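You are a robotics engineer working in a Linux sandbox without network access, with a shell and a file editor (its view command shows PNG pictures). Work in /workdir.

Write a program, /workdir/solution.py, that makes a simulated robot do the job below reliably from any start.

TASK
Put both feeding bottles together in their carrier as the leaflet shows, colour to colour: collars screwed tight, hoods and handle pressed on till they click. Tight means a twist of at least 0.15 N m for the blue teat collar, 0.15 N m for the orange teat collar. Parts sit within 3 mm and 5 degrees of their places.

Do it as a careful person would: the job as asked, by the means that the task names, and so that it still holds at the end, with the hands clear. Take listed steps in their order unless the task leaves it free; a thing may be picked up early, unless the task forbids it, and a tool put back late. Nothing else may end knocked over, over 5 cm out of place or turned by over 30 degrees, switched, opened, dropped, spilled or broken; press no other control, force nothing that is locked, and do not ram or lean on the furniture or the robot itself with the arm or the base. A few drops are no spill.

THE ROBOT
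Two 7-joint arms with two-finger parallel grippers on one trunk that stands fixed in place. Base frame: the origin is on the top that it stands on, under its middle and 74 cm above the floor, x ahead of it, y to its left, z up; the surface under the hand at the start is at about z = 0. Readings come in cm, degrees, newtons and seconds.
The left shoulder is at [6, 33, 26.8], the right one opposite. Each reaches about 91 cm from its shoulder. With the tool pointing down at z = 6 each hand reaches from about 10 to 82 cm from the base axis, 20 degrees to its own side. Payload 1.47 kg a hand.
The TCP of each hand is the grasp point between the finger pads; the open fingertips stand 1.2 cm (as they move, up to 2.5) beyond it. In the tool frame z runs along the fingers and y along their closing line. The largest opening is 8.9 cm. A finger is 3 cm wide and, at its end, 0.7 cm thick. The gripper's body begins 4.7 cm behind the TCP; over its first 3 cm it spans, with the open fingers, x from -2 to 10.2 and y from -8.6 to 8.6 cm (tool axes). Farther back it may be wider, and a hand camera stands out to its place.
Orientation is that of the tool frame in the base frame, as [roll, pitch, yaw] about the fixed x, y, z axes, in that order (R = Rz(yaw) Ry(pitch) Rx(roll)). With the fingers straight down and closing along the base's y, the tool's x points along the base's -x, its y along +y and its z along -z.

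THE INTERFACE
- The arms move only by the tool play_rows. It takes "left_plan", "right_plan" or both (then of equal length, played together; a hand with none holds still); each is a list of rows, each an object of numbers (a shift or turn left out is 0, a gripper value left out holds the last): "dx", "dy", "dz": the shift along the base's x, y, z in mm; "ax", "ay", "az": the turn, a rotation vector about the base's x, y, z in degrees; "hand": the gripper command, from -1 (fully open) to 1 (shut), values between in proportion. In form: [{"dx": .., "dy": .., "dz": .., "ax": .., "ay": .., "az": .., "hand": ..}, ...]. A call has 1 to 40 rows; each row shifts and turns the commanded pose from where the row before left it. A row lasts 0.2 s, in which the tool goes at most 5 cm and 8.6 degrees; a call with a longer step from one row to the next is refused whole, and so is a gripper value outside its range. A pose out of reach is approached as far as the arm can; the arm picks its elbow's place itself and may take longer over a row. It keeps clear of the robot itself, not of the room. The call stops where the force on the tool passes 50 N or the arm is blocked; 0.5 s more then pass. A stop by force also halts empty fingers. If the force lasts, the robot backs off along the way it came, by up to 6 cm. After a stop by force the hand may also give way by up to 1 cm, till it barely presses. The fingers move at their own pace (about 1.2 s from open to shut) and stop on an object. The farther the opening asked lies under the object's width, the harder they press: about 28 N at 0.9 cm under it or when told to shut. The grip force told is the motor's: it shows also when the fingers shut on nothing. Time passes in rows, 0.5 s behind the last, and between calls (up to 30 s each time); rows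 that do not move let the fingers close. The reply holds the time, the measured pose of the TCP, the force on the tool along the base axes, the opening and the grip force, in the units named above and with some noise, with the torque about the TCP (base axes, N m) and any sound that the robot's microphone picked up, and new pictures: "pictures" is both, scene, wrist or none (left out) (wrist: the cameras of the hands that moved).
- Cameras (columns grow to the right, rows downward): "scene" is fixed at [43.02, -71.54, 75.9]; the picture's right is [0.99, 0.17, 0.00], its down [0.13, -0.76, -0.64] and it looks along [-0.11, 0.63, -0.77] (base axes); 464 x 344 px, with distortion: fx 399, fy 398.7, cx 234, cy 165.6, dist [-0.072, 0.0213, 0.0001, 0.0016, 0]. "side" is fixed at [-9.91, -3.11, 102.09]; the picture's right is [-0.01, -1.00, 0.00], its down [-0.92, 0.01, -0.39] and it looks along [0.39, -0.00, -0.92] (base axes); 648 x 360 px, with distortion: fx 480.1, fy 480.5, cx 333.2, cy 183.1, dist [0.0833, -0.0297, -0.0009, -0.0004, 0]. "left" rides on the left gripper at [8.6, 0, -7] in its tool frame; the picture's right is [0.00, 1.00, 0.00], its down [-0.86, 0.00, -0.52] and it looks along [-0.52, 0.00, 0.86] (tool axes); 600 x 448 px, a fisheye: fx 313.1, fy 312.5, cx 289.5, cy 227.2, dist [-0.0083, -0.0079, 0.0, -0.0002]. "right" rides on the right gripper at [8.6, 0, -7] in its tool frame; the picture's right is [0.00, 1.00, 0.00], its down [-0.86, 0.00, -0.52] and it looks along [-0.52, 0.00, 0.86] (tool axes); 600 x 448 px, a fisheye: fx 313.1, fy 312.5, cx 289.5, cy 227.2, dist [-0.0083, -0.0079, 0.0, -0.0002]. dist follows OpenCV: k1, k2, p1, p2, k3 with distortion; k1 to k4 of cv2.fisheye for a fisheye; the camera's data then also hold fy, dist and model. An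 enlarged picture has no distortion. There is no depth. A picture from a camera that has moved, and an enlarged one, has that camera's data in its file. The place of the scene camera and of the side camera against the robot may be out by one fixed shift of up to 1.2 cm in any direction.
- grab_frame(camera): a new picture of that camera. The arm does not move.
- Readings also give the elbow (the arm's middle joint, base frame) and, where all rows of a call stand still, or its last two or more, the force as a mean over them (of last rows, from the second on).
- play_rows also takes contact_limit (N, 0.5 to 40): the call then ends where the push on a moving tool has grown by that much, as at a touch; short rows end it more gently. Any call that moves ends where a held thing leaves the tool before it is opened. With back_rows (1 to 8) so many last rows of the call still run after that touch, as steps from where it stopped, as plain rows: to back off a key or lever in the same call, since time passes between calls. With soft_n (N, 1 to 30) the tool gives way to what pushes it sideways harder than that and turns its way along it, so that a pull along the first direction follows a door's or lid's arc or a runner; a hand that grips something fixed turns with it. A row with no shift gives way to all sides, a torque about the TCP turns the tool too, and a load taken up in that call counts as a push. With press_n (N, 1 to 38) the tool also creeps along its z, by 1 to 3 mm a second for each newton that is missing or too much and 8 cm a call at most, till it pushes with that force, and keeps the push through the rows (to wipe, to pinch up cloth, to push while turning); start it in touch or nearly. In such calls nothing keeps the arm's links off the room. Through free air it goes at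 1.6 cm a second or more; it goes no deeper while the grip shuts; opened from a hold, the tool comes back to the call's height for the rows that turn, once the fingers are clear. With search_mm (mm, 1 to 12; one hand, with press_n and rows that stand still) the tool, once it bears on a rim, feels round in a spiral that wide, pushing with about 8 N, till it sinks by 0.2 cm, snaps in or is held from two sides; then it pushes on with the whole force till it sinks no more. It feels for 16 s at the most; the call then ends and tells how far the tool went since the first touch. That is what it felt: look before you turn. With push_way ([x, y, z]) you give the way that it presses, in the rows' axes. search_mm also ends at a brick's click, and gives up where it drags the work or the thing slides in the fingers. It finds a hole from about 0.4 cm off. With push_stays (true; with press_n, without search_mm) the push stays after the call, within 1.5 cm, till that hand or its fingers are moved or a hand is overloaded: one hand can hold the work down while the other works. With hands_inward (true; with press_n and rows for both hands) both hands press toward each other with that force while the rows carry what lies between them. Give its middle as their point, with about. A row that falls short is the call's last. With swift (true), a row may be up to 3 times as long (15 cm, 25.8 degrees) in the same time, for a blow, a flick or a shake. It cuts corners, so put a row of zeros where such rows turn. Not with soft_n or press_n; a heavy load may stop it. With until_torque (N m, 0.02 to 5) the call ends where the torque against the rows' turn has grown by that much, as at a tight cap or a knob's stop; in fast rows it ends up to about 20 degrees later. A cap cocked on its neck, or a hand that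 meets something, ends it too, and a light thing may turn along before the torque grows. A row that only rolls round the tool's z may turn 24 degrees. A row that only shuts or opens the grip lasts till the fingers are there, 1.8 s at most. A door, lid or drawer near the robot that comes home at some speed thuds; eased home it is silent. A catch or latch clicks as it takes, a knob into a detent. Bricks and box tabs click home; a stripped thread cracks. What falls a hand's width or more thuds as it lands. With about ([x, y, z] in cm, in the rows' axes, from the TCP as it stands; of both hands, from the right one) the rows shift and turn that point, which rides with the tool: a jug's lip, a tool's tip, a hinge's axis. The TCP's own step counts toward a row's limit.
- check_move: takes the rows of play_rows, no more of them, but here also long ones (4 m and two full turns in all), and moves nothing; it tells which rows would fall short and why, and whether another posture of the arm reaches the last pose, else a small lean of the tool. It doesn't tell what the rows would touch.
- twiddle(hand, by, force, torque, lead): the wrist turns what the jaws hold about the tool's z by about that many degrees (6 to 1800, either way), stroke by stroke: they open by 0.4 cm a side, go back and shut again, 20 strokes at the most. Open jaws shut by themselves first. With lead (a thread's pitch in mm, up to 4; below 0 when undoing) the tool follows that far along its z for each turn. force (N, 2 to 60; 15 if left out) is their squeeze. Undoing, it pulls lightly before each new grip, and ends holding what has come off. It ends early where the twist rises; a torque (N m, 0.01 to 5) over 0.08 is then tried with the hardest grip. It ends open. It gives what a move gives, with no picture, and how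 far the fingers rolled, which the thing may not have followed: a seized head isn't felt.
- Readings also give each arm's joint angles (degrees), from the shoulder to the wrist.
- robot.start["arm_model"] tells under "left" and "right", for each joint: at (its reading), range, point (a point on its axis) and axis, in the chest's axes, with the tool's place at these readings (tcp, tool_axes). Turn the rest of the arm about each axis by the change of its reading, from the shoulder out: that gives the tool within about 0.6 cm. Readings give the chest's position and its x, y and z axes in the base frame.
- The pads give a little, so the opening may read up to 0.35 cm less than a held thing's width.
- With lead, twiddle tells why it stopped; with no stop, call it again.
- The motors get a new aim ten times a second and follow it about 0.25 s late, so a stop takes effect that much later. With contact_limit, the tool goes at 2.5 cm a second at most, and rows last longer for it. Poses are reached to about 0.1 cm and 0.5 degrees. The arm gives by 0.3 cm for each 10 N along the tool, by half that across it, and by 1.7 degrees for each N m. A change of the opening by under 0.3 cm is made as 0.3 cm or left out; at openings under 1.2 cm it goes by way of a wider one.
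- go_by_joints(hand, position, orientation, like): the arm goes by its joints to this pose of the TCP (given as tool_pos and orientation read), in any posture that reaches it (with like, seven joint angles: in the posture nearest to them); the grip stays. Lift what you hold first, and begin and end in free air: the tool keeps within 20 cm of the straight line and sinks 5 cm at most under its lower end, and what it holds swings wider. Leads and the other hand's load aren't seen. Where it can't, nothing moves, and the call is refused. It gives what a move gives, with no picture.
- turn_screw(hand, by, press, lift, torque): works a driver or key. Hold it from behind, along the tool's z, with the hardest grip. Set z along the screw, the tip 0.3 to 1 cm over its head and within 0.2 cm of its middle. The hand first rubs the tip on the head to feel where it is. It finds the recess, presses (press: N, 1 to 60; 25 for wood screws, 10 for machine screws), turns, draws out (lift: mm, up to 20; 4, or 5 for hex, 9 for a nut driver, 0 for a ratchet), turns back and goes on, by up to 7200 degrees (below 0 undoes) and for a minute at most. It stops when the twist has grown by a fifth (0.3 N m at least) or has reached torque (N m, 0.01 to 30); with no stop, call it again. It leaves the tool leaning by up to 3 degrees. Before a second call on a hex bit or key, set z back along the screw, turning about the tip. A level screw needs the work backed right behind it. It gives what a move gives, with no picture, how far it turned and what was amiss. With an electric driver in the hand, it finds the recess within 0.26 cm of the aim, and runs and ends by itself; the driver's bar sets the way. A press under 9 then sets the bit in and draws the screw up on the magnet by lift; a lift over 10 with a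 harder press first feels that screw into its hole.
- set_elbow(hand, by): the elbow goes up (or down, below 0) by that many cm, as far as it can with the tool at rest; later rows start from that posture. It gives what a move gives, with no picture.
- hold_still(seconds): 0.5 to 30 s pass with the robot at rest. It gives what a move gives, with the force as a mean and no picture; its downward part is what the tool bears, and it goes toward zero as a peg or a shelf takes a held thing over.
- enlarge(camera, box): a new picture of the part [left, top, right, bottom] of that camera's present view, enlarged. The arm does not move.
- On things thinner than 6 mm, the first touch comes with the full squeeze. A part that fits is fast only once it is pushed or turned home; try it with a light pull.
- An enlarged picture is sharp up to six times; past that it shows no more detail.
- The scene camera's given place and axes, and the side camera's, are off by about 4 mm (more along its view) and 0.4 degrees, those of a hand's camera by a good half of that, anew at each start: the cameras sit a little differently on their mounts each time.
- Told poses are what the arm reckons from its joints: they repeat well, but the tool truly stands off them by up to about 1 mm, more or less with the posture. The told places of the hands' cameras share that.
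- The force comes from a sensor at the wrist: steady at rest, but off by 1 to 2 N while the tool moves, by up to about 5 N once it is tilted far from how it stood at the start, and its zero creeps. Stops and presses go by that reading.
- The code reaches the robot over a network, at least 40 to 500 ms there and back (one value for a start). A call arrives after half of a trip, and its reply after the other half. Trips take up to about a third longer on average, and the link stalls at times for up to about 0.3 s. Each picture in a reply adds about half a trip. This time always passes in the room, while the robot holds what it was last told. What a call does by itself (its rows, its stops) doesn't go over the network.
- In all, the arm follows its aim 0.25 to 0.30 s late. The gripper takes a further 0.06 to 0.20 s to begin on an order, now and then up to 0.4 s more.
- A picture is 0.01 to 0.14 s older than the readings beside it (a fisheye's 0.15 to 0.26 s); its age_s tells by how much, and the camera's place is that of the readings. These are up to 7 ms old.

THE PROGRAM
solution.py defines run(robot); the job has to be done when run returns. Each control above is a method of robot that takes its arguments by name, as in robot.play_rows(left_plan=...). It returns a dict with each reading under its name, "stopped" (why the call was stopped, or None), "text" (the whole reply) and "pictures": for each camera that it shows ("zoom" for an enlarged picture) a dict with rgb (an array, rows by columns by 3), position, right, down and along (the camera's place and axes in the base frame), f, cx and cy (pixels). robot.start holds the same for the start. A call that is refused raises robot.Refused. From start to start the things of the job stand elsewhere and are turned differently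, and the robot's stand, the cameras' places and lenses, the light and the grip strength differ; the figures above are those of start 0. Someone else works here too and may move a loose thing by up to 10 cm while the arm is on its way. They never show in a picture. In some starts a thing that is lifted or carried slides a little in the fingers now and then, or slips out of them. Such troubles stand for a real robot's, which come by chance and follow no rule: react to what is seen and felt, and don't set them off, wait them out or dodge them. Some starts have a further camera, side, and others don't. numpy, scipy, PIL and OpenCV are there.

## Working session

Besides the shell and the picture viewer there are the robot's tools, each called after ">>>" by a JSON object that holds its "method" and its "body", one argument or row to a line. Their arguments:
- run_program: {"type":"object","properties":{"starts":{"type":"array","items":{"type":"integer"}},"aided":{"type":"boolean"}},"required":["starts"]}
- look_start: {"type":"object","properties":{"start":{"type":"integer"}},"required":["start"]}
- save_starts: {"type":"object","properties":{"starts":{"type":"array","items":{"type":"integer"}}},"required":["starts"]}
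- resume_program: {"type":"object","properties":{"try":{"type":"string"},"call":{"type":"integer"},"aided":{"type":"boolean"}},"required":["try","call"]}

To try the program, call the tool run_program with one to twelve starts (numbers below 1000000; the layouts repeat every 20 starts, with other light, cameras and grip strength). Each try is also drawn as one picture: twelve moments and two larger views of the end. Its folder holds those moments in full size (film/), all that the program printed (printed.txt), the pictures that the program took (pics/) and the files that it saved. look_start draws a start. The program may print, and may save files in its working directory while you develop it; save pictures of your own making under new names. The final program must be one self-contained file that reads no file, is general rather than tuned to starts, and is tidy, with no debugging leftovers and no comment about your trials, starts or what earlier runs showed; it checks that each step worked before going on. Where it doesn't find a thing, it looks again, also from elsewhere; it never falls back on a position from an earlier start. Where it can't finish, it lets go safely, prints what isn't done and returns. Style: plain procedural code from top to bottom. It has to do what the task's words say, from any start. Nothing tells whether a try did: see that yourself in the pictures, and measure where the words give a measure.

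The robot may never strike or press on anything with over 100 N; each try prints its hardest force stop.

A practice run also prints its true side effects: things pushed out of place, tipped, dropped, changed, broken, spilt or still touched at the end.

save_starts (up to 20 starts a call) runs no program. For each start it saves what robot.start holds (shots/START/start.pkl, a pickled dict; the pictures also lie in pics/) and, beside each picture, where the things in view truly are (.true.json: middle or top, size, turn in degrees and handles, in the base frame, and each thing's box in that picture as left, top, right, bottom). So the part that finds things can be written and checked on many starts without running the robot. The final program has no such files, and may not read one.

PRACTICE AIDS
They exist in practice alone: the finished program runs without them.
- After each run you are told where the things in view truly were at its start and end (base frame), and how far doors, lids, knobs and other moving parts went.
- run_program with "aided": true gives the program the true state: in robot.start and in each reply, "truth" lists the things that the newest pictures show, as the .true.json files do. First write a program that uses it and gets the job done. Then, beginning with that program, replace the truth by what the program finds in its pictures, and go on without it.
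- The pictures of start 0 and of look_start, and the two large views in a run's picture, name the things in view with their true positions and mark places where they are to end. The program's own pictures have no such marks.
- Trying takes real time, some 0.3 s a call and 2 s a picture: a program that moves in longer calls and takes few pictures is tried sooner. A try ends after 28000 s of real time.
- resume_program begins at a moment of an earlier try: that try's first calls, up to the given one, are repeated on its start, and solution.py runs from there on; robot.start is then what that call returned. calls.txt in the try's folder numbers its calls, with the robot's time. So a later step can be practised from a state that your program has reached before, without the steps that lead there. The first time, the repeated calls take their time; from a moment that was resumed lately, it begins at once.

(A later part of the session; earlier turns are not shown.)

```bash
cd /workdir && cat src/a_head.py src/d_arm.py
```

```text
"""Assemble two feeding bottles in their carrier, in the order of the leaflet.

Lengths are in cm and angles in degrees. A pose is a pair (position, rotation matrix) in the base
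frame; a part's pose has its origin in the middle of its foot and its z along its axis. A hand's
azimuth is the side that its camera is on, and its lean the tilt about its closing line.
"""
from types import SimpleNamespace

import cv2
import numpy as np
from scipy.spatial.transform import Rotation

UP = np.array([0.0, 0.0, 1.0])
EYE = np.eye(3)
HOME = (np.zeros(3), EYE)
SIDES = {"left": 1, "right": -1}
OTHER = {"left": "right", "right": "left"}
AZIMUTHS = np.arange(0, 360, 10)
FULL_OPENING = 8.88

# Outlines (radius, height) of the round parts, going up on the outside and down on the inside.
# A third number marks a corner that shows as a line in a picture.
OUTLINES = {
    "bottle": [(0, 0), (2.27, 0), (2.58, 0.4), (2.58, 6.75), (2.62, 6.76), (2.62, 7.87), (2.55, 7.9), (2.3, 8.65),
               (1.83, 9.15), (1.83, 10.6, 1), (1.5, 10.6, 1), (1.5, 9.2), (0, 9.2)],
    "vent": [(0, 0), (0.45, 0), (0.6, 0.3), (0.6, 5.2), (1.07, 5.2), (1.44, 5.7), (1.44, 6.2), (1.8, 6.2, 1),
             (1.8, 6.4, 1), (0.9, 6.4), (0.9, 7.5), (0.7, 7.8, 1), (0, 7.8)],
    "teat": [(0, 1.7), (1.0, 1.7), (1.0, 0, 1), (1.8, 0, 1), (1.8, 0.3, 1), (1.35, 0.3), (1.35, 1.7), (1.12, 2.22),
             (0.66, 2.73), (0.52, 3.2), (0.59, 3.7), (0.45, 4.05), (0, 4.1)],
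    "collar": [(1.41, 1.9), (1.9, 1.9), (1.9, 0, 1), (2.38, 0, 1), (2.38, 1.8, 1), (1.95, 1.8), (1.95, 2.25),
               (1.8, 2.4), (1.41, 2.4, 1), (1.41, 1.9)],
    "hood": [(0, 0), (2.26, 0), (2.26, 2.9), (2.05, 4.1), (1.4, 4.62), (0, 4.7)],
    "handle": [(0, 0), (0.45, 0), (0.6, 0.3), (0.6, 1.6), (0.8, 1.6), (0.8, 15.6), (1.7, 16.4, 1), (1.7, 17.8, 1),
               (1.3, 18.2, 1), (0, 18.2)],
    "socket": [(3.1, 0.5), (3.1, 3.4, 1), (2.85, 3.4), (2.65, 3.2, 1), (2.65, 0.5)],
    "boss": [(1.2, 0.5), (1.2, 3.0, 1), (0.8, 3.0), (0.6, 2.82, 1), (0.6, 0.5)],
    "sleeve": [(0, 0), (1.05, 0), (1.05, 5.5), (0, 5.5)],
    "stand": [(0, 0), (1.2, 0), (1.2, 1.8), (0, 1.8)],
}
SOCKET_OFFSET = 5.6
PLATE_RADIUS = 3.79
PLATE_TOP = 0.45
TRAY_TOP = 0.4

# Parts that stand in a holder on their tray: the holder, and the height of their foot in it.
HOLDERS = {"vent": ("sleeve", 0.7), "handle": ("stand", 0.6)}
# The angle between a part's axis and the vertical when it lies on its side.
LYING = {"bottle": 90, "vent": 79, "teat": 109, "collar": 90, "hood": 90, "handle": 86}
# The height of a part's foot in the finished set.
SEATS = {"bottle": 0.5, "vent": 4.9, "teat": 11.3, "collar": 9.9, "hood": 11.7, "handle": 1.4}
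# How a part is taken: the height of the grip on its axis, its width there, how far the fingers
# reach below that height, and how much they squeeze.
GRIPS = {"bottle": (7.0, 5.2, 1.4, 0.9), "vent": (7.2, 1.8, 0.6, 0.9), "teat": (1.1, 2.64, 0.6, 0.5),
         "collar": (1.0, 4.75, 0.6, 0.9), "hood": (2.4, 4.5, 0.9, 0.45), "handle": (17.2, 3.4, 0.7, 0.9)}
# For a part's foot on its way in: the top of what it goes over or into, the height at which it
# first comes to rest, and the height under which it counts as entered.
ENTRIES = {"bottle": (3.4, 0.5, 1.0), "vent": (11.1, 4.9, 5.3), "teat": (12.7, 11.3, 11.7),
           "collar": (15.4, 10.5, 11.1), "hood": (15.4, 11.7, 12.35), "handle": (3.0, 1.5, 2.0)}
# Parts that change their shape in the grip.
SOFT = ("teat", "hood")
TIGHT_TORQUE = 0.4
# The robot's own mast and arm bases, as posts (x, y, top, radius).
ROBOT_POSTS = [(2, 0, 14, 6.5), (-2, 0, 90, 4), (6, 33, 32, 5.5), (6, -33, 32, 5.5)]


class Unfinished(Exception):
    """A step could not be done."""


# ---------------------------------------------------------------- reach and clearance

def tool_frame(azimuth, lean):
    return Rotation.from_euler("xyz", [180, lean, azimuth], degrees=True).as_matrix()


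def azimuth_of(tool):
    return heading(tool[1][:, 1]) + 90


def shoulder_of(job, hand):
    return np.array(job.start["arm_model"][hand]["point"][0]) + job.start["chest position"]


def arm_chain(job, hand, joints):
    """For each set of joint readings: the TCP, the tool's axes, and the joints' points and axes."""
    model = job.start["arm_model"][hand]
    frames = np.tile(EYE, (len(joints), 1, 1))
    origins = np.tile(job.start["chest position"], (len(joints), 1))
    points, axes = [], []
    for point, axis, change in zip(np.array(model["point"]), unit(np.array(model["axis"])), (joints - model["at"]).T):
        points.append(origins + frames @ point)
        axes.append(frames @ axis)
        frames = frames @ Rotation.from_rotvec(np.outer(change, axis), degrees=True).as_matrix()
        origins = points[-1] - frames @ point
    return origins + frames @ model["tcp"], frames @ np.array(model["tool_axes"]).T, np.stack(points, 1), np.stack(axes, 1)


def solve_postures(job, hand, tools):
    """For each tool pose: joint readings that reach it with the elbow up, and how awkward they are."""
    positions, frames = (np.array(a) for a in zip(*tools))
    side, (low, high) = SIDES[hand], np.array(job.start["arm_model"][hand]["range"]).T
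    bearing = heading(positions - 18 * frames[:, :, 2] - shoulder_of(job, hand))
    joints = np.tile([0.0, 0, 0, 130, 0, 60, 0], (len(positions), 1))
    joints[:, 0], joints[:, 6] = -side * bearing, side * wrap(heading(frames[:, :, 1]) + 90 - bearing)
    easy_low, easy_high = np.array([[-90, -55, -60, 40, -105, 22, -145], [110, 80, 60, 165, 105, 130, 145]])
    for stage in range(45):
        tcp, axes, points, pins = arm_chain(job, hand, joints)
        miss = np.c_[positions - tcp, 20 * Rotation.from_matrix(frames @ axes.transpose(0, 2, 1)).as_rotvec()]
        gains = np.concatenate([np.cross(pins, tcp[:, None] - points), 20 * pins], axis=2)
        ease = np.radians(np.clip(joints, easy_low, easy_high) - joints) * (0.5 if stage < 35 else 0)
        rest = miss - np.einsum("nj,njk->nk", ease, gains)
        step = ease + (gains @ np.linalg.solve(gains.transpose(0, 2, 1) @ gains + np.eye(6), rest[..., None]))[..., 0]
        step *= np.minimum(1, 0.3 / (np.abs(step).max(axis=1, keepdims=True) + 1e-9))
        joints = np.clip(joints + np.degrees(step), low + 2, high - 2)
    strain = np.abs(np.clip(joints, easy_low, easy_high) - joints) / (20, 25, 25, 7, 25, 10, 12)
    return joints, np.sum(strain ** 2, axis=1) + 100 * (np.linalg.norm(miss, axis=1) > 0.15)


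def gripper_balls(width):
    """Balls (x, y, z, radius) in the tool frame that fill the gripper with its camera and wrist."""
    half, reach = width / 2, finger_reach(width)
    finger = [(x, half + r, reach - back, r) for x in (-1.1, 0, 1.1) for back, r in ((0.45, 0.45), (1.6, 0.6), (3, 0.7))]
    link = [(0, half + 1.3, reach - 4.6, 1.5), (0, half + 2.9, reach - 6.3, 1.3), (0, 5.4 + half / 2, reach - 7.7, 1.3)]
    body = [(0, 3.2, -7, 2.6), (0, 1.8, -9.5, 3.8), (0, 1.8, -13, 3.8)]
    middle = [(0, 0, -7, 2.6), (0, 0, -17, 4.2), (0, 0, -21, 4.6), (0, 0, -25, 5.2), (8.7, 0, -7.2, 1.7),
              (10, 0, -8.5, 1.7), (7, 0, -9.8, 1.3), (5, 0, -11, 1.3)]
    one_side = np.array(finger + link + body)
    return np.vstack([one_side, one_side * (1, -1, 1, 1), middle])


def part_balls(kind, pose):
    discs = discs_of(kind)
    return np.c_[pose[0] + np.c_[discs[:, 0], 0 * discs[:, 0], discs[:, 1]] @ pose[1].T, discs[:, 2]]


def balls_at(balls, tools):
    positions, frames = (np.array(a) for a in zip(*tools))
    centres = positions[:, None] + np.einsum("nij,bj->nbi", frames, balls[:, :3])
    return np.concatenate([centres, np.broadcast_to(balls[:, 3:], centres.shape[:2] + (1,))], axis=2)


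def posts_under(balls):
    """Posts (x, y, top, radius) that stand on the table and hold these balls."""
    return np.c_[balls[:, :2], balls[:, 2] + balls[:, 3], balls[:, 3]]


def posts_of(kind, pose):
    if kind == "carrier":
        return part_balls(kind, pose)
    if lean_of(pose) < 10:
        return np.array([[*pose[0][:2], pose[0][2] + SHAPES[kind]["height"], SHAPES[kind]["radius"]]])
    return posts_under(part_balls(kind, pose))


def obstacles(job, without=()):
    """Everything on the table as posts, save these things and what is held."""
    things = [t for t in job.things.values() if t.pose is not None and t.grip is None and t.name not in without]
    return np.vstack([job.fixtures] + [posts_of(t.kind, t.pose) for t in things])


def clearance(balls, posts):
    """For each set of balls, the least gap to the posts."""
    beside = np.linalg.norm(balls[:, :, None, :2] - posts[:, :2], axis=3) - posts[:, 3]
    above = balls[:, :, None, 2] - posts[:, 2]
    gaps = np.hypot(np.maximum(beside, 0), np.maximum(above, 0)) + np.minimum(np.maximum(beside, above), 0)
    return (gaps - balls[:, :, None, 3]).min(axis=(1, 2))


def pose_costs(job, hand, tools, width, posts):
    """How bad each of these tool poses is for the arm's joints and for its room, and the joint readings.
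    A wall may stand at the table's end, so the hand and the bulge of the wrist keep within that."""
    joints, strain = solve_postures(job, hand, tools)
    balls = balls_at(gripper_balls(width), tools)
    over_table = np.where(balls[..., 3] > 1, balls[..., 2] - balls[..., 3] - 0.7, 9).min(axis=1)
    wrist = SIDES[hand] * arm_chain(job, hand, joints)[2][:, 4, 1] + 11
    outermost = np.maximum(wrist, (SIDES[hand] * balls[..., 1] + balls[..., 3]).max(axis=1))
    room = np.min([clearance(balls, posts), over_table, job.edges[hand] - outermost], axis=0)
    return strain + 0.8 * np.maximum(2.5 - room, 0) ** 2 + 30 * (room < 0.3), joints


# ---------------------------------------------------------------- moving

def tool_pose(job, hand):
    return (np.array(job.reply[hand + "_tool_pos"]),
            Rotation.from_euler("xyz", job.reply[hand + "_orientation"], degrees=True).as_matrix())


def opening(job, hand):
    return job.reply[hand + "_grip_width"]


def held_by(job, hand):
    return next((t for t in job.things.values() if t.grip is not None and t.hand == hand), None)


def take_reply(job, reply):
    """Keep a call's readings. Returns why the call stopped early, or None."""
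    job.reply = reply
    job.clicks += any(sound in str(reply.get("heard")) for sound in ("click", "snap"))
    return reply["stopped"]


def play(job, hand, rows, **options):
    """Play rows in as many calls as they need. Returns why they stopped early, or None."""
    for first in range(0, len(rows), 40):
        if take_reply(job, job.robot.play_rows(**{hand + "_plan": rows[first:first + 40]}, **options)):
            return job.reply["stopped"]
    return None


def rows_along(poses):
    rows = []
    for before, after in zip(poses, poses[1:]):
        spin = Rotation.from_matrix(after[1] @ before[1].T).as_rotvec(degrees=True)
        rows.append(dict(zip(("dx", "dy", "dz", "ax", "ay", "az"), np.r_[10 * (after[0] - before[0]), spin].tolist())))
    return rows


def straight_path(start, goal, pace):
    spin = Rotation.from_matrix(goal[1] @ start[1].T).as_rotvec(degrees=True)
    count = int(max(np.linalg.norm(goal[0] - start[0]) / pace, np.linalg.norm(spin) / 8)) + 1
    return [(start[0] + (goal[0] - start[0]) * s, Rotation.from_rotvec(spin * s, degrees=True).as_matrix() @ start[1])
            for s in np.linspace(0, 1, count + 1)]


def move(job, hand, goal, pace=3.5, **options):
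    """Go straight to a pose, by pace cm a row. Returns why the hand stopped early, or None."""
    return play(job, hand, rows_along(straight_path(tool_pose(job, hand), goal, pace)) + [{}], **options)


def shifted(pose, shift):
    return pose[0] + shift, pose[1]


def arrived(job, hand, goal):
    now = tool_pose(job, hand)
    return np.linalg.norm(now[0] - goal[0]) < 0.5 and np.trace(now[1].T @ goal[1]) > 2.997


def grip_row(width):
    return {"hand": float(np.clip(1 - 2 * width / FULL_OPENING, -1, 1))}


def set_opening(job, hand, width):
    play(job, hand, [grip_row(width), {}])


def joint_path(job, hand, first, last):
    """The tool's poses on the straight way between two sets of joint readings."""
    return list(zip(*arm_chain(job, hand, np.linspace(first, last, int(np.abs(last - first).sum() / 10) + 2))[:2]))


def passes_over(balls, posts):
    """Whether these balls are all well above the table and the posts near them."""
    balls = balls.reshape(-1, 4)
    beside = np.linalg.norm(balls[:, None, :2] - posts[:, :2], axis=2) - posts[:, 3] - balls[:, 3:]
    return np.all(balls[:, 2] - balls[:, 3] > np.where(beside < 4.5, posts[:, 2], 1).max(axis=1) + 2.2)


def plan_crossing(job, hand, goal, width):
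    """The lowest way by the joints on which a hand and its load pass over all that is on the table:
    the poses over its start and its goal, and the joint readings there."""
    load, start, posts = held_by(job, hand), tool_pose(job, hand), obstacles(job)
    balls = np.vstack([gripper_balls(width)] + ([part_balls(load.kind, load.grip)] if load else []))
    ends = [shifted(pose, UP * max(0, height - pose[0][2])) for height in np.arange(2, 46, 1.5) for pose in (start, goal)]
    joints = solve_postures(job, hand, ends)[0]
    joints[::2] += job.reply[hand + "_joint angles"] - joints[0]
    for i in range(0, len(ends), 2):
        if passes_over(balls_at(balls, joint_path(job, hand, joints[i], joints[i + 1])), posts[posts[:, 2] < 30]):
            break
    return ends[i:i + 2], joints[i:i + 2]


def cross_over(job, hand, goal, width=None):
    """Go up, across and down to a pose. Returns whether the hand got there.
    The crossing goes by the joints, since over long rows the elbow wanders off."""
    (over_start, over_goal), joints = plan_crossing(job, hand, goal, opening(job, hand) if width is None else width)
    rows = [] if arrived(job, hand, over_start) else rows_along(straight_path(tool_pose(job, hand), over_start, 3.5))
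    if width is not None and abs(width - opening(job, hand)) > 0.2:
        rows.append(grip_row(width))
    if play(job, hand, rows):
        return False
    angles = Rotation.from_matrix(over_goal[1]).as_euler("xyz", degrees=True)
    try:
        stopped = take_reply(job, job.robot.go_by_joints(hand=hand, position=over_goal[0].tolist(),
                                                         orientation=angles.tolist(), like=joints[1].tolist()))
    except job.robot.Refused:
        path = [tool_pose(job, hand)] + joint_path(job, hand, *joints)[1:-1] + [over_goal]
        stopped = play(job, hand, [row for ends in zip(path, path[1:]) for row in rows_along(straight_path(*ends, 4.5))])
    if not stopped and not arrived(job, hand, goal):
        stopped = move(job, hand, goal)
    return not stopped and arrived(job, hand, goal)


def park(job, hand):
    """Take a hand out of the other one's way."""
    place = np.array([33, min(46, job.edges[hand] - 14) * SIDES[hand], 32.0])
    if hand not in job.parked and cross_over(job, hand, (place, tool_frame(0, 0))):
        job.parked.add(hand)


def travel(job, hand, goal, width=None):
    """Take a hand to a pose once the other is out of the way. Returns whether it got there."""
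    park(job, OTHER[hand])
    job.parked.discard(hand)
    return cross_over(job, hand, goal, width)


def look(job, hand):
    """A view from a hand's camera, taken at rest."""
    play(job, hand, [{}], pictures="wrist")
    picture = job.reply["pictures"][hand]
    if hand not in job.table_colours:
        job.table_colours[hand] = table_colour(picture["rgb"])
    return make_view(picture, job.table_colours[hand], job.mounts[hand], tool_pose(job, hand), opening(job, hand))
```

```bash
cd /workdir && cat src/f_work.py
```

```text
# ---------------------------------------------------------------- picking up and putting in

def grasp_pose(part, azimuth, lean):
    """The tool pose that takes a part with the pads across its axis and the fingers off the floor.
    The azimuth and the lean count in the part's own frame."""
    height, width, depth, _ = GRIPS[part.kind]
    frame, reach = tool_frame(azimuth, lean), finger_reach(width)
    corners = np.array([(-1.55, 0, reach), (1.55, 0, reach)])
    position = -frame @ (1.55 * np.clip(lean / 45, -1, 1), 0, reach - max(abs(lean) - 45, 0) / 50)
    position[2] = height - depth - np.min(corners @ frame[2])
    tool = compose(part.pose, (position, frame))
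    lowest = tool[0][2] + np.min(corners @ tool[1][2])
    return shifted(tool, UP * max(0, lowest_point(part.kind, part.pose) + 0.3 - lowest))


def seat_of(job, part):
    """Where a part's foot first comes to rest in the set."""
    below = stack_of(job, part.bottle) if part.bottle else []
    centre = below[0].pose[0] if below else socket_of(job, part.bottle)
    return np.array([centre[0], centre[1], ENTRIES[part.kind][1]])


def placing_pose(grip, foot, azimuth):
    """The tool pose at this azimuth that holds a part upright with its foot at this point."""
    frame = frame_along(grip[1][:, 2]).T
    frame = turn(UP, azimuth - heading(frame[:, 1]) - 90) @ frame
    return foot - frame @ grip[0], frame


def placing_costs(job, hand, part, grip):
    """For each azimuth: how hard it is for the arm to put a part in, and to see its seat, from there."""
    foot, posts = seat_of(job, part), obstacles(job, [part.name])
    posts = posts[np.linalg.norm(posts[:, :2] - foot[:2], axis=1) > 1]
    costs = pose_costs(job, hand, [placing_pose(grip, foot, a) for a in AZIMUTHS], GRIPS[part.kind][1] + 1.5, posts)[0]
    for colour in {"blue", "orange"} - {part.bottle}:
        costs += 3 * np.maximum(np.cos(np.radians(AZIMUTHS - heading(socket_of(job, colour) - foot))), 0) ** 2
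    return costs


def choose_grasp(job, part):
    """The hand, azimuth and lean that take a part most easily. One that lies has to be set upright, too."""
    lying, upward = lean_of(part.pose) > 45, heading(part.pose[1][2])
    if lying:
        ways = [(upward + 180 * (lean < 0), lean) for lean in (35, 45, 55, 65, 75, 90, -65, -75, -90)]
    else:
        ways = [(azimuth, lean) for azimuth in AZIMUTHS for lean in (0, -15, 15, -25, 25, -35, 35)]
    tools = [grasp_pose(part, *way) for way in ways]
    posts = obstacles(job, [part.name])
    posts = posts[lying | (np.linalg.norm(posts[:, :2] - part.pose[0][:2], axis=1) > 1.6)]
    options = []
    for hand in SIDES:
        costs = pose_costs(job, hand, tools, GRIPS[part.kind][1] + 2.4, posts)[0]
        for cost, tool, (azimuth, lean) in zip(costs, tools, ways):
            if lying:
                cost += placing_costs(job, hand, part, compose(inverse(tool), part.pose)).min() + (lean / 60) ** 2
            else:
                cost += 0.6 * (lean != 0) + (lean / 25) ** 2 + turning_cost(job, hand, azimuth)
            cost += 6 * (hand != hand_near(part.pose[0])) + failure_cost(part, hand, azimuth, lean)
            options.append((cost, hand, azimuth, lean))
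    if min(options)[0] > 60:
        raise Unfinished(f"the {part.name} lies where it cannot be taken")
    return min(options)[1:]


def turning_cost(job, hand, azimuth):
    return np.abs(wrap(azimuth - azimuth_of(tool_pose(job, hand)))) / 300


def failure_cost(part, hand, azimuth, lean):
    """A price on ways that are like those which did not work."""
    return sum(4 for h, a, b in part.failures if h == hand and abs(wrap(azimuth - a)) < 50 and b == lean)


def rise(job, hand, height):
    move(job, hand, shifted(tool_pose(job, hand), UP * height))


def ease_down(job, hand, goal, limit):
    """Go gently to a pose. Returns whether the hand met something on the way."""
    return move(job, hand, goal, 0.4, contact_limit=limit) is not None


def still_holds(job, hand, part):
    """Whether a part is still between the fingers; if so, its pose follows the hand."""
    if job.reply[hand + "_grasp_force"] < 2:
        return False
    part.pose = compose(tool_pose(job, hand), part.grip)
    return True


def seen_grip(view, part, guess):
    """The pose of a held part in the tool's frame as a picture shows it, and how well its edges agree."""
    tool, model = view["tool"], model_of(part.kind)
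    start = compose(tool, guess)
    pivot = on_axis(start, GRIPS[part.kind][0])
    shifts = shift_grid(1.26, 0.07, tool[1][:, 0], tool[1][:, 2])
    tilted = [moved(start, np.radians([0, 0, 0, 0, tilt, 0]), pivot, tool[1]) for tilt in (0, -4, 4, -9, 9, -15, 15)]
    slid = max((slide_onto_edges(view, model, pose, shifts) for pose in tilted), key=lambda fit: fit[1])[0]
    fits = [fit_pose(view, model, pose, [0.3, 0.08, 0.5, 0.4, 3, 0.4], (), tool[1], pivot) for pose in (start, slid)]
    pose, support = fits[fits[1][1] > fits[0][1] + 0.08]
    return compose(inverse(tool), pose), support


def measure_grip(view, part):
    """Follow a part that has slid in the fingers since it was last seen there."""
    seen, support = seen_grip(view, part, part.seen)
    slid = max(np.linalg.norm(on_axis(seen, h) - on_axis(part.seen, h)) for h in (0, SHAPES[part.kind]["height"]))
    if support > 0.35 and slid > 0.15:
        part.grip, part.seen = compose(compose(seen, inverse(part.seen)), part.grip), seen
    part.pose = compose(view["tool"], part.grip)
    return slid, support


def fetch(job, part):
    """One attempt to pick up a part. Returns the hand that holds it, or None."""
    hand, azimuth, lean = choose_grasp(job, part)
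    _, width, _, squeeze = GRIPS[part.kind]
    planned, grasp = part.pose[0], grasp_pose(part, azimuth, lean)
    above = posts_of(part.kind, part.pose)[:, 2].max() + 5 - grasp[0][2]
    part.failures.append((hand, azimuth, lean))
    if not travel(job, hand, shifted(grasp, UP * above), width + 2.4):
        return None
    if not locate_part(job, look(job, hand), part) or np.linalg.norm(part.pose[0] - planned) > 2:
        part.failures.pop()
        relocate(job, part, planned, hand)
        return None
    grasp = grasp_pose(part, azimuth, lean)
    move(job, hand, shifted(grasp, UP * (above - 1.2)))
    ease_down(job, hand, grasp, 5)
    if arrived(job, hand, grasp) and locate_part(job, look(job, hand), part):
        grasp = grasp_pose(part, azimuth, lean)
        if np.linalg.norm(grasp[0] - tool_pose(job, hand)[0]) > 0.13:
            ease_down(job, hand, grasp, 5)
    if not arrived(job, hand, grasp):
        return None
    set_opening(job, hand, width - squeeze)
    if not width - 0.42 < opening(job, hand) < width + 0.35 or job.reply[hand + "_grasp_force"] < 2:
        set_opening(job, hand, width + 2.4)
        return None
    part.failures.pop()
    part.hand, part.taken_at = hand, tool_pose(job, hand)
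    grip = compose(inverse(part.taken_at), part.pose)
    part.grip = shifted(grip, -EYE[1] * grip[0][1])
    part.seen = seen_grip(look(job, hand), part, part.grip)[0] if part.kind in SOFT else part.grip
    move(job, hand, shifted(part.taken_at, UP * 2), 1.0)
    return hand


def aim(job, hand, part):
    """Hold a part just over its seat, as close pictures show both. Returns the azimuth, or None."""
    azimuth = None
    for _ in range(8):
        if not still_holds(job, hand, part):
            return None
        if azimuth is None:
            costs = placing_costs(job, hand, part, part.grip) + turning_cost(job, hand, AZIMUTHS)
            azimuth = AZIMUTHS[np.argmin(costs + [failure_cost(part, hand, a, None) for a in AZIMUTHS])]
            over = placing_pose(part.grip, seat_of(job, part) * (1, 1, 0) + UP * (ENTRIES[part.kind][0] + 2.2), azimuth)
            if not travel(job, hand, over):
                part.failures.append((hand, azimuth, None))
                azimuth = None
                continue
        view = look(job, hand)
        if not still_holds(job, hand, part):
            return None
        measure_grip(view, part)
        if not locate_carrier(job, view):
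            relocate(job, job.things["carrier"], job.things["carrier"].pose[0], hand)
            azimuth = None
            continue
        locate_stack(job, view, part.bottle)
        over = placing_pose(part.grip, seat_of(job, part) * (1, 1, 0) + UP * (ENTRIES[part.kind][0] + 1.2), azimuth)
        off = np.linalg.norm((over[0] - view["tool"][0])[:2]) + 0.15 * lean_of(part.pose)
        move(job, hand, over, 1.0)
        if off < 0.4 and still_holds(job, hand, part):
            return azimuth
    return None


def put_in(job, hand, part):
    """Lower a held part into its seat. Returns whether it has entered."""
    for _ in range(4):
        azimuth = aim(job, hand, part)
        if azimuth is None:
            return False
        ease_down(job, hand, placing_pose(part.grip, seat_of(job, part) - UP * 0.15, azimuth), 4)
        if still_holds(job, hand, part) and part.pose[0][2] > ENTRIES[part.kind][2]:
            play(job, hand, [{}] * 3, press_n=6, search_mm=3, push_way=[0, 0, -1])
        if not still_holds(job, hand, part):
            return False
        if part.pose[0][2] < ENTRIES[part.kind][2]:
            return True
        part.failures.append((hand, azimuth, None))
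    return False


def let_go(job, hand, part):
    """Open the fingers and rise till they are over the part."""
    set_opening(job, hand, GRIPS[part.kind][1] + 1.6)
    part.grip = None
    rise(job, hand, max(1, posts_of(part.kind, part.pose)[:, 2].max() + 5.5 - tool_pose(job, hand)[0][2]))


def put_back(job, hand, part):
    """Set a held part down where it was taken."""
    if travel(job, hand, shifted(part.taken_at, UP * (SHAPES[part.kind]["height"] + 1))):
        ease_down(job, hand, part.taken_at, 4)
    still_holds(job, hand, part)
    let_go(job, hand, part)


def measure_seat(job, view, part):
    """Whether a picture shows a part standing in its seat, to which its pose is then corrected."""
    if not locate_carrier(job, view):
        return False, 0
    locate_stack(job, view, part.bottle)
    model, others = model_of(part.kind), bodies_near(job, part.pose[0], [part])
    pose = upright(*seat_of(job, part)[:2], part.pose[0][2])
    pose = slide_onto_edges(view, model, pose, np.outer(np.arange(-1.2, 1.2, 0.05), UP), others)[0]
    pose, support = fit_pose(view, model, pose, [0.05, 0.05, 0.5, 1, 1, 0], others)
    if support > 0.45 and lean_of(pose) < 5 and pose[0][2] < ENTRIES[part.kind][2] + 0.1:
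        part.pose = upright(*pose[0][:2], pose[0][2] if part.kind in ("collar", "hood", "handle") else SEATS[part.kind])
        part.seated = True
    return part.seated, pose, support


def fit_part(job, part):
    """Bring a part from wherever it lies to its seat. Returns the hand that did it."""
    for _ in range(10):
        hand = fetch(job, part)
        if hand is None:
            continue
        entered = put_in(job, hand, part)
        if not entered and still_holds(job, hand, part):
            put_back(job, hand, part)
            continue
        left_at = tool_pose(job, hand)[0]
        let_go(job, hand, part)
        if np.linalg.norm((left_at - seat_of(job, part))[:2]) < 5:
            part.pose = upright(*seat_of(job, part))
            if entered and measure_seat(job, look(job, hand), part)[0]:
                return hand
            if measure_seat(job, face_carrier(job, hand, part.pose[0]), part)[0]:
                return hand
        relocate(job, part, left_at, hand)
    raise Unfinished(f"the {part.name} could not be put in its place")


# ---------------------------------------------------------------- screwing and pressing

def over_stack(job, hand, colour, height, azimuth, width):
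    """Bring an upright hand over a bottle or the handle, centred by a close look."""
    for _ in range(4):
        centre = socket_of(job, colour) * (1, 1, 0)
        if not travel(job, hand, (centre + UP * height, tool_frame(azimuth, 0)), width):
            continue
        view = look(job, hand)
        if not locate_carrier(job, view):
            relocate(job, job.things["carrier"], job.things["carrier"].pose[0], hand)
            continue
        locate_stack(job, view, colour)
        found = (stack_of(job, colour)[0].pose[0] if colour else socket_of(job, None)) * (1, 1, 0)
        move(job, hand, (found + UP * (height - 0.8), tool_frame(azimuth, 0)), 1.0)
        if np.linalg.norm(found - centre) < 0.6:
            return found
    raise Unfinished("the hand cannot be centred over the carrier")


def roll_rows(degrees, pace):
    count = int(abs(degrees) / pace) + 1
    return [{"az": degrees / count}] * count


def run_down(job, hand, collar):
    """Turn a collar down its thread in long strokes with a light grip, while the bottle stands free."""
    width, side = GRIPS["collar"][1], SIDES[hand]
    azimuth = heading(collar.pose[0] - shoulder_of(job, hand)) + 155
    over_foot = UP * (0.45 + finger_reach(width))
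    for _ in range(3):
        centre = over_stack(job, hand, collar.bottle, 20, azimuth, width + 1.7)
        if ease_down(job, hand, (centre + UP * collar.pose[0][2] + over_foot, tool_frame(azimuth, 0)), 6):
            raise Unfinished(f"the fingers do not go round the {collar.name}")
        set_opening(job, hand, width - 0.4)
        play(job, hand, roll_rows(-155 - side * job.reply[hand + "_joint angles"][6], 15) + [{}], press_n=4)
        set_opening(job, hand, width + 1.7)
        collar.pose = upright(*centre[:2], max(tool_pose(job, hand)[0][2] - over_foot[2], SEATS["collar"]))
    collar.pose = upright(*centre[:2], SEATS["collar"])


def hold_pose(centre, azimuth, back=0):
    """The pose of a hand that holds a bottle slantwise from this side, or stands back from that."""
    frame = tool_frame(azimuth, 54)
    return centre * (1, 1, 0) + UP * 5.9 - (1.4 + back) * frame[:, 2], frame


def choose_hold(job, collar):
    """Which hand holds a bottle and from which side, and the azimuth at which the other starts its strokes."""
    centre, posts = collar.pose[0] * (1, 1, 0), obstacles(job)
    posts = posts[(np.linalg.norm(posts[:, :2] - centre[:2], axis=1) > 1) & (posts[:, 2] > 0.5)]
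    options = []
    for holder, side in SIDES.items():
        near, far = (pose_costs(job, holder, [hold_pose(centre, a, back) for a in AZIMUTHS], 7.2, posts)[0] for back in (0, 7))
        turning, joints = pose_costs(job, OTHER[holder], [(centre + UP * 12.5, tool_frame(a, 0)) for a in AZIMUTHS], 6.4, posts)
        for cost, azimuth in zip(np.maximum(near, far), AZIMUTHS):
            cost += (wrap(azimuth - 90 * side) / 60) ** 4 + failure_cost(collar, holder, azimuth, 54)
            for start in (30, 20, 10, 0):
                first, last = (int(azimuth + 180 + start - stroke) // 10 % 36 for stroke in (0, 30))
                if abs(joints[first, 6] - joints[last, 6]) < 60:
                    options.append((cost + max(turning[first], turning[last]) + ((start - 15) / 15) ** 2,
                                    holder, azimuth, AZIMUTHS[first]))
    if min(options)[0] > 60:
        raise Unfinished(f"the {collar.bottle} bottle cannot be held")
    return min(options)[1:]


def take_hold(job, holder, colour, azimuth):
    """Grip a bottle between the carrier and its collar. Returns whether the hand holds it."""
    bottle = stack_of(job, colour)[0]
    if not travel(job, holder, hold_pose(bottle.pose[0], azimuth, 7), 7.2):
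        return False
    view = look(job, holder)
    if not locate_carrier(job, view):
        return False
    locate_stack(job, view, colour)
    move(job, holder, hold_pose(bottle.pose[0], azimuth, 4.5), 2)
    grip = hold_pose(bottle.pose[0], azimuth)
    if ease_down(job, holder, grip, 7) or not arrived(job, holder, grip):
        return False
    set_opening(job, holder, 0)
    return abs(opening(job, holder) - 5.1) < 0.3


def leave_hold(job, holder):
    set_opening(job, holder, 7.2)
    tool = tool_pose(job, holder)
    move(job, holder, shifted(tool, -7 * tool[1][:, 2]), 2)


def twist_tight(job, hand, holder, collar, azimuth):
    """Turn a collar on its held bottle till it stands a twist well over what is asked. Returns that twist."""
    width = GRIPS["collar"][1]
    job.parked.add(holder)
    centre = over_stack(job, hand, collar.bottle, 21, azimuth, width + 1.7)
    job.parked.discard(holder)
    grasp = centre + UP * (SEATS["collar"] + 0.5 + finger_reach(width)), tool_frame(azimuth, 0)
    best = 0
    for _ in range(14):
        if ease_down(job, hand, grasp, 6):
            break
        zero = job.reply[hand + "_torque"][2]
        set_opening(job, hand, 0)
        turned, felt = 0, False
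        while turned < 27 and best < TIGHT_TORQUE:
            if felt:
                play(job, hand, [{"az": -1.5}] + [{}] * 4)
                best = max(best, job.reply[hand + "_torque"][2] - zero)
            else:
                felt = play(job, hand, roll_rows(turned - 30, 1.6), until_torque=0.12) is not None
            turned = wrap(azimuth - heading(tool_pose(job, hand)[1][:, 0]))
        set_opening(job, hand, width + 1.7)
        if best >= TIGHT_TORQUE:
            break
        move(job, hand, shifted(grasp, UP * 0.4))
    rise(job, hand, 10)
    return best


def tighten(job, collar):
    """Screw a collar tight with one hand while the other keeps its bottle from turning."""
    for _ in range(4):
        holder, azimuth, start = choose_hold(job, collar)
        collar.failures.append((holder, azimuth, 54))
        try:
            twist = take_hold(job, holder, collar.bottle, azimuth) and twist_tight(job, OTHER[holder], holder, collar, start)
        finally:
            park(job, OTHER[holder])
            leave_hold(job, holder)
        if twist >= 0.7 * TIGHT_TORQUE:
            return
    raise Unfinished(f"the {collar.name} is not tight")


def press_home(job, hand, part, clicks):
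    """Press on a part's top with the shut fingers till one more than so many clicks has been heard."""
    top = SEATS[part.kind] + SHAPES[part.kind]["height"] + finger_reach(0)
    bearing = heading(part.pose[0] - shoulder_of(job, hand))
    azimuth = bearing + np.clip(wrap(azimuth_of(tool_pose(job, hand)) - bearing), -150, 150)
    for _ in range(3):
        centre = over_stack(job, hand, part.bottle, top + 3.5, azimuth, 6)
        set_opening(job, hand, 0)
        if not ease_down(job, hand, (centre + UP * (top + 0.6), tool_frame(azimuth, 0)), 4):
            move(job, hand, (centre + UP * (top - 0.5), tool_frame(azimuth, 0)), 0.12, contact_limit=3)
        for force in (10, 16, 22, 28):
            play(job, hand, [{}] * 6, press_n=force)
            if job.clicks > clicks:
                break
        height = tool_pose(job, hand)[0][2]
        rise(job, hand, 5)
        if job.clicks > clicks and height < top + 0.35:
            part.pose = upright(*centre[:2], SEATS[part.kind])
            return
    raise Unfinished(f"the {part.name} does not click home")


# ---------------------------------------------------------------- the job

def new_job(robot):
    things = [("carrier", "carrier", "white", None), ("handle", "handle", "white", None)]
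    for bottle in ("blue", "orange"):
        for kind in ("bottle", "vent", "teat", "collar", "hood"):
            things.append((f"{bottle} {kind}", kind, {"vent": "green", "teat": "tan"}.get(kind, bottle), bottle))
    things = {name: SimpleNamespace(name=name, kind=kind, colour=colour, bottle=bottle, pose=None, seated=False,
                                    hand=None, grip=None, failures=[]) for name, kind, colour, bottle in things}
    return SimpleNamespace(robot=robot, start=robot.start, reply=robot.start, things=things, parked=set(), clicks=0,
                           fixtures=np.array(ROBOT_POSTS, float), table_colours={}, blue_end=None,
                           mounts={hand: HOME for hand in SIDES}, edges={hand: 52 for hand in SIDES})


def run(robot):
    job = new_job(robot)
    steps = ["blue bottle", "orange bottle", "orange vent", "blue vent", "blue teat", "orange teat",
             "blue collar", "orange collar", "blue hood", "orange hood", "handle"]
    try:
        survey(job)
        for hand in ("right", "left"):
            calibrate(job, hand)
        while steps:
            part = job.things[steps[0]]
            clicks = job.clicks
            hand = fit_part(job, part)
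            if part.kind == "collar":
                run_down(job, hand, part)
                tighten(job, part)
            elif part.kind in ("hood", "handle"):
                press_home(job, hand, part, clicks)
            steps.pop(0)
    except (Unfinished, robot.Refused) as reason:
        print(f"Stopped: {reason}. Not done: {', '.join(steps)}.")
    for hand in SIDES:
        if held_by(job, hand):
            put_back(job, hand, held_by(job, hand))
        park(job, hand)
```

```bash
cd /workdir && cat src/e_find.py; cat dev/probe.py
```

```text
# ---------------------------------------------------------------- finding things

def stack_of(job, colour):
    """The parts already in the carrier: those of one bottle, or all."""
    return [t for t in job.things.values() if t.seated and colour in (t.bottle, None)]


def bodies_near(job, point, without=()):
    """The known bodies that may hide a thing at this point."""
    things = [t for t in job.things.values() if t.pose is not None and t not in without]
    return [body for t in things if np.linalg.norm((t.pose[0] - point)[:2]) < 16
            for body in bodies_at(model_of(t.kind), t.pose)]


def socket_of(job, colour):
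    return compose(job.things["carrier"].pose, upright({"blue": 1, "orange": -1, None: 0}[colour] * SOCKET_OFFSET, 0, 0))[0]


def set_carrier(job, pose):
    """Take a new pose for the carrier, which looks the same from both ends, and move its parts along."""
    carrier = job.things["carrier"]
    blue_end = job.blue_end if stack_of(job, None) else np.array([0.02, 1, 0])
    carrier.pose = (pose[0], pose[1] if pose[1][:, 0] @ blue_end > 0 else turn(UP, 180) @ pose[1])
    job.blue_end = carrier.pose[1][:, 0]
    for part in stack_of(job, None):
        part.pose = upright(*socket_of(job, part.bottle)[:2], part.pose[0][2])


def pick_out(job, views, wanted, fallen):
    """Give each wanted thing the place in these views that looks most like it and is not taken."""
    rivals = [t for t in job.things.values() if t.pose is not None and t.grip is None]
    offers = []
    for kind, colour in {(t.kind, t.colour) for t in wanted}:
        for view in views:
            for score, pose in spot(view, kind, colour, fallen):
                offers.append((score - 0.005 * np.linalg.norm((pose[0] - view["eye"])[:2]), kind, colour, pose))
    for score, kind, colour, pose in sorted(offers, key=lambda offer: -offer[0]):
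        thing = next((t for t in wanted if t.pose is None and (t.kind, t.colour) == (kind, colour)), None)
        middle = middle_of(kind, pose)
        if thing is None or score < 0.5:
            continue
        if all(t.colour != colour or np.linalg.norm(middle - middle_of(t.kind, t.pose)) > 3.6 for t in rivals):
            thing.pose = pose
            rivals.append(thing)
            if kind == "carrier":
                set_carrier(job, pose)
            for holder, place in holder_of(kind, pose):
                job.fixtures = np.vstack([job.fixtures, posts_of(holder, place)])


def overlook(point, azimuth, height=33):
    """A tool pose from which the camera has this point of the table well in view."""
    frame = tool_frame(azimuth, -10)
    return np.array([point[0], point[1], height]) + 3 * frame[:, 0] * (1, 1, 0), frame


def hand_near(point):
    return "left" if point[1] > 0 else "right"


def survey(job):
    """Look at both halves of the table and find every thing on it."""
    for hand in SIDES:
        pose = tool_pose(job, hand)
        move(job, hand, shifted(pose, UP * max(0, 33 - pose[0][2])))
    for hand in sorted(SIDES, key=lambda h: SIDES[h] * tool_pose(job, h)[0][1]):
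        cross_over(job, hand, overlook((28, 28 * SIDES[hand]), 0, 35), FULL_OPENING)
    views = [look(job, hand) for hand in SIDES]
    leaflet, job.edges = room_limits(views)
    job.fixtures = np.vstack([job.fixtures, leaflet])
    pick_out(job, views, list(job.things.values()), False)
    for thing in job.things.values():
        if thing.pose is None:
            relocate(job, thing)
    for kind in ("vent", "teat"):
        blue, orange = job.things["blue " + kind], job.things["orange " + kind]
        blue.pose, orange.pose = sorted((blue.pose, orange.pose), key=lambda pose: -pose[0][1])


def relocate(job, thing, near=None, hand=None):
    """Search for a thing that is not where it was: first round that place, then over the whole table."""
    thing.pose = None
    stations = [(None, (x, y), azimuth) for x, y, azimuth in (
        (28, 28, 0), (28, -28, 0), (33, 4, -60), (33, -4, 60), (30, 48, 30), (30, -48, -30), (42, 30, 90),
        (42, -30, -90), (24, 14, -130), (24, -14, 130))]
    if near is not None:
        stations.sort(key=lambda station: np.linalg.norm(station[1] - near[:2]))
        hand = hand or hand_near(near)
        offset = near - shoulder_of(job, hand)
        point = shoulder_of(job, hand) + turn(UP, heading(offset))[:, 0] * np.clip(np.hypot(*offset[:2]), 24, 62)
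        stations = [(hand, point, heading(offset) + roll) for roll in (0, -100 * SIDES[hand])] + stations
    for looker, point, azimuth in stations:
        looker = looker or (hand if hand and held_by(job, hand) else hand_near(point))
        travel(job, looker, overlook(point, azimuth, 31))
        pick_out(job, [look(job, looker)], [thing], thing.kind != "carrier")
        if thing.pose is not None:
            return
    raise Unfinished(f"the {thing.name} is nowhere to be seen")


def locate_part(job, view, part):
    """Correct a loose part's pose from a close view. Returns whether it is there."""
    others = bodies_near(job, part.pose[0], [part])
    pose, support = settle_on_edges(view, part.kind, part.pose, 1.3, others)
    if support < 0.4 or likeness(view, part.kind, part.colour, pose, support) < 0.5:
        return False
    part.pose = pose
    return True


def locate_carrier(job, view):
    """Correct the pose of the carrier and all in it from a close view. Returns whether it is there."""
    carrier, parts = job.things["carrier"], stack_of(job, None)
    model = model_of("carrier") + [(t.kind, compose(inverse(carrier.pose), t.pose)) for t in parts]
    others = bodies_near(job, carrier.pose[0], parts + [carrier])
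    pose = slide_onto_edges(view, model, carrier.pose, shift_grid(1.2, 0.08), others)[0]
    pose, support = fit_pose(view, model, pose, [0.5, 0.5, 0, 0, 0, 4], others, reaches=(6, 4, 3, 2, 2))
    if support < 0.45:
        return False
    set_carrier(job, pose)
    return True


def locate_stack(job, view, colour):
    """Correct the place of one bottle and the parts on it, which have some play in the carrier."""
    parts = stack_of(job, colour) if colour else []
    if not parts:
        return
    base = parts[0].pose
    model = [(t.kind, compose(inverse(base), t.pose)) for t in parts]
    pose, support = fit_pose(view, model, base, [0.1, 0.1, 0, 0, 0, 0], bodies_near(job, base[0], parts))
    if support > 0.5 and np.linalg.norm(pose[0] - base[0]) < 0.3:
        for part in parts:
            part.pose = shifted(part.pose, pose[0] - base[0])
    return support


def face_carrier(job, hand, point):
    """A view of this point of the carrier from one of its long sides."""
    sides = [job.things["carrier"].pose[1][:, 1] * side for side in (-1, 1)]
    tools = [(point * (1, 1, 0) + 6 * side + 25 * UP, tool_frame(heading(side), 15)) for side in sides]
    travel(job, hand, tools[pose_costs(job, hand, tools, opening(job, hand), obstacles(job))[0].argmin()])
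    return look(job, hand)


def calibrate(job, hand):
    """Learn how a hand's camera sits, by looking at the carrier from two sides and two heights."""
    carrier = job.things["carrier"]
    for _ in range(4):
        centre, views = carrier.pose[0], []
        bearing = heading(centre - shoulder_of(job, hand))
        for roll, height in ((85, 22), (85, 11), (-85, 11), (-85, 22)):
            tool = centre + UP * height, tool_frame(bearing + SIDES[hand] * roll, 0)
            if height > 15 or pose_costs(job, hand, [tool], FULL_OPENING, obstacles(job))[0][0] < 10:
                travel(job, hand, tool, FULL_OPENING)
                views.append(look(job, hand))
        mount, pose, agreement = fit_mount(views, carrier.pose)
        if agreement > 0.6:
            job.mounts[hand] = mount
            set_carrier(job, pose)
            return
        relocate(job, carrier, centre, hand)
    raise Unfinished(f"the {hand} camera could not be calibrated")


# ======== dev probe (not part of the final program)
import pickle as _pk, sys as _sys, time as _tm
np.set_printoptions(precision=2, suppress=True, linewidth=220)
_LOG = []
_G = {}
_REC = []
def _log(*a):
    _LOG.append(' '.join(str(x) for x in a))
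class _Spy:
    def __init__(self, robot):
        self._r = robot; self.start = robot.start; self.Refused = robot.Refused; self.n = 0; self.truth = robot.start.get('truth')
        _REC.append(('start', {}, robot.start))
    def __getattr__(self, name):
        def call(**k):
            self.n += 1
            try:
                r = getattr(self._r, name)(**k)
            except self._r.Refused as e:
                _REC.append((name, k, str(e))); _log('  #%d %s REFUSED %s' % (self.n, name, e)); raise
            _REC.append((name, k, r))
            if r.get('truth') and r.get('pictures'): self.truth = _G['truth'] = r['truth']
            h = k.get('hand') or ('left' if 'left_plan' in k else 'right')
            if h + '_tool_pos' in r:
                ex = {q: v for q, v in r.items() if not q.startswith(('left_', 'right_', 'chest', 'pictures', 'text', 'time_s', 'stopped', 'truth', 'left joints', 'right joints', 'head pan'))}
                opt = {q: v for q, v in k.items() if not q.endswith('_plan') and q not in ('hand', 'position', 'orientation', 'like')}
                _log('  #%d t%.0f %s%s n%d %s p%s o%s F%s Tz%.2f w%.2f/%.0f J%s %s %s' % (self.n, r['time_s'], h[0], '' if name == 'play_rows' else ' ' + name, len(k.get(h + '_plan', [])), opt or '', r[h + '_tool_pos'], r[h + '_orientation'][1:], np.round(r.get(h + '_mean force', r[h + '_ft_force']), 1).tolist(), r[h + '_torque'][2], r[h + '_grip_width'], r[h + '_grasp_force'], [int(x) for x in r[h + '_joint angles']], 'STOP ' + r['stopped'][:110] if r['stopped'] else '', ex or ''))
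            return r
        return call
def _fmt(x):
    if isinstance(x, tuple) and len(x) == 2 and isinstance(x[1], np.ndarray) and x[1].shape == (3, 3):
        return '<%s l%.1f h%.0f>' % (x[0], lean_of(x), heading(x[1][:, 2] if 1 < lean_of(x) < 179 else x[1][:, 0]))
    if isinstance(x, SimpleNamespace): return getattr(x, 'name', '')
    if isinstance(x, dict): return ''
    if isinstance(x, (tuple, list)): return '(' + ','.join(_fmt(y) for y in x[:4]) + ')'
    if isinstance(x, (float, np.floating)): return '%.2f' % x
    if isinstance(x, np.ndarray): return str(x) if x.size < 9 else 'arr'
    return str(x)
_NAMES = {'bottle': 'feeding bottle', 'vent': 'vent tube', 'teat': 'teat', 'collar': 'teat collar', 'hood': 'bottle hood', 'handle': 'carrier handle', 'carrier': 'bottle carrier'}
def _err(name, a):
    if not _G.get('truth') or name not in ('locate_part', 'locate_carrier', 'locate_stack', 'measure_grip', 'measure_seat'): return ''
    job = a[0]
    if name == 'locate_stack' and not (a[2] and stack_of(job, a[2])): return ''
    t = job.things['carrier'] if name == 'locate_carrier' else stack_of(job, a[2])[0] if name == 'locate_stack' else a[-1]
    if t.pose is None: return ''
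    mid = on_axis(t.pose, 1.7 if t.kind == 'carrier' else SHAPES[t.kind]['height'] / 2)
    c = [x for x in _G['truth'] if x['name'] in (_NAMES[t.kind], t.colour + ' ' + _NAMES[t.kind])]
    if not c: return 'ERR unseen'
    x = min(c, key=lambda x: np.linalg.norm(mid - x['centre']))
    return 'ERR %s %s tilt %.0f/%s' % (t.kind, ' '.join('%.2f' % e for e in mid - x['centre']), lean_of(t.pose), x['tilt'])
def _trace(name, enter=False):
    f = globals().get(name)
    if f is None: return
    def g(*a, **k):
        s = '%s(%s)' % (name, ' '.join(filter(None, (_fmt(x) for x in a))))
        if enter: _log('>>', s)
        try:
            r = f(*a, **k)
        except Exception as e:
            _log('!!', s, repr(e)); raise
        if not enter or r is not None: _log('<<' if enter else ' =', s[:150], '->', _fmt(r), _err(name, a))
        return r
    globals()[name] = g
for _n in 'survey calibrate fetch put_in fit_part run_down take_hold twist_tight aim tighten press_home relocate put_back'.split(): _trace(_n, True)
for _n in 'fit_mount locate_part locate_carrier locate_stack measure_grip measure_seat choose_grasp choose_placing choose_hold'.split(): _trace(_n)
_run = run
def run(robot):
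    t0 = _tm.time()
    try:
        _run(_Spy(robot))
    finally:
        _log('real %.0f cpu %.0f' % (_tm.time() - t0, _tm.process_time()))
        if '_OFFLINE' not in globals():
            open('log.txt', 'w').write('\n'.join(_LOG) + '\n'); _pk.dump(_REC, open('rec.pkl', 'wb'))
```

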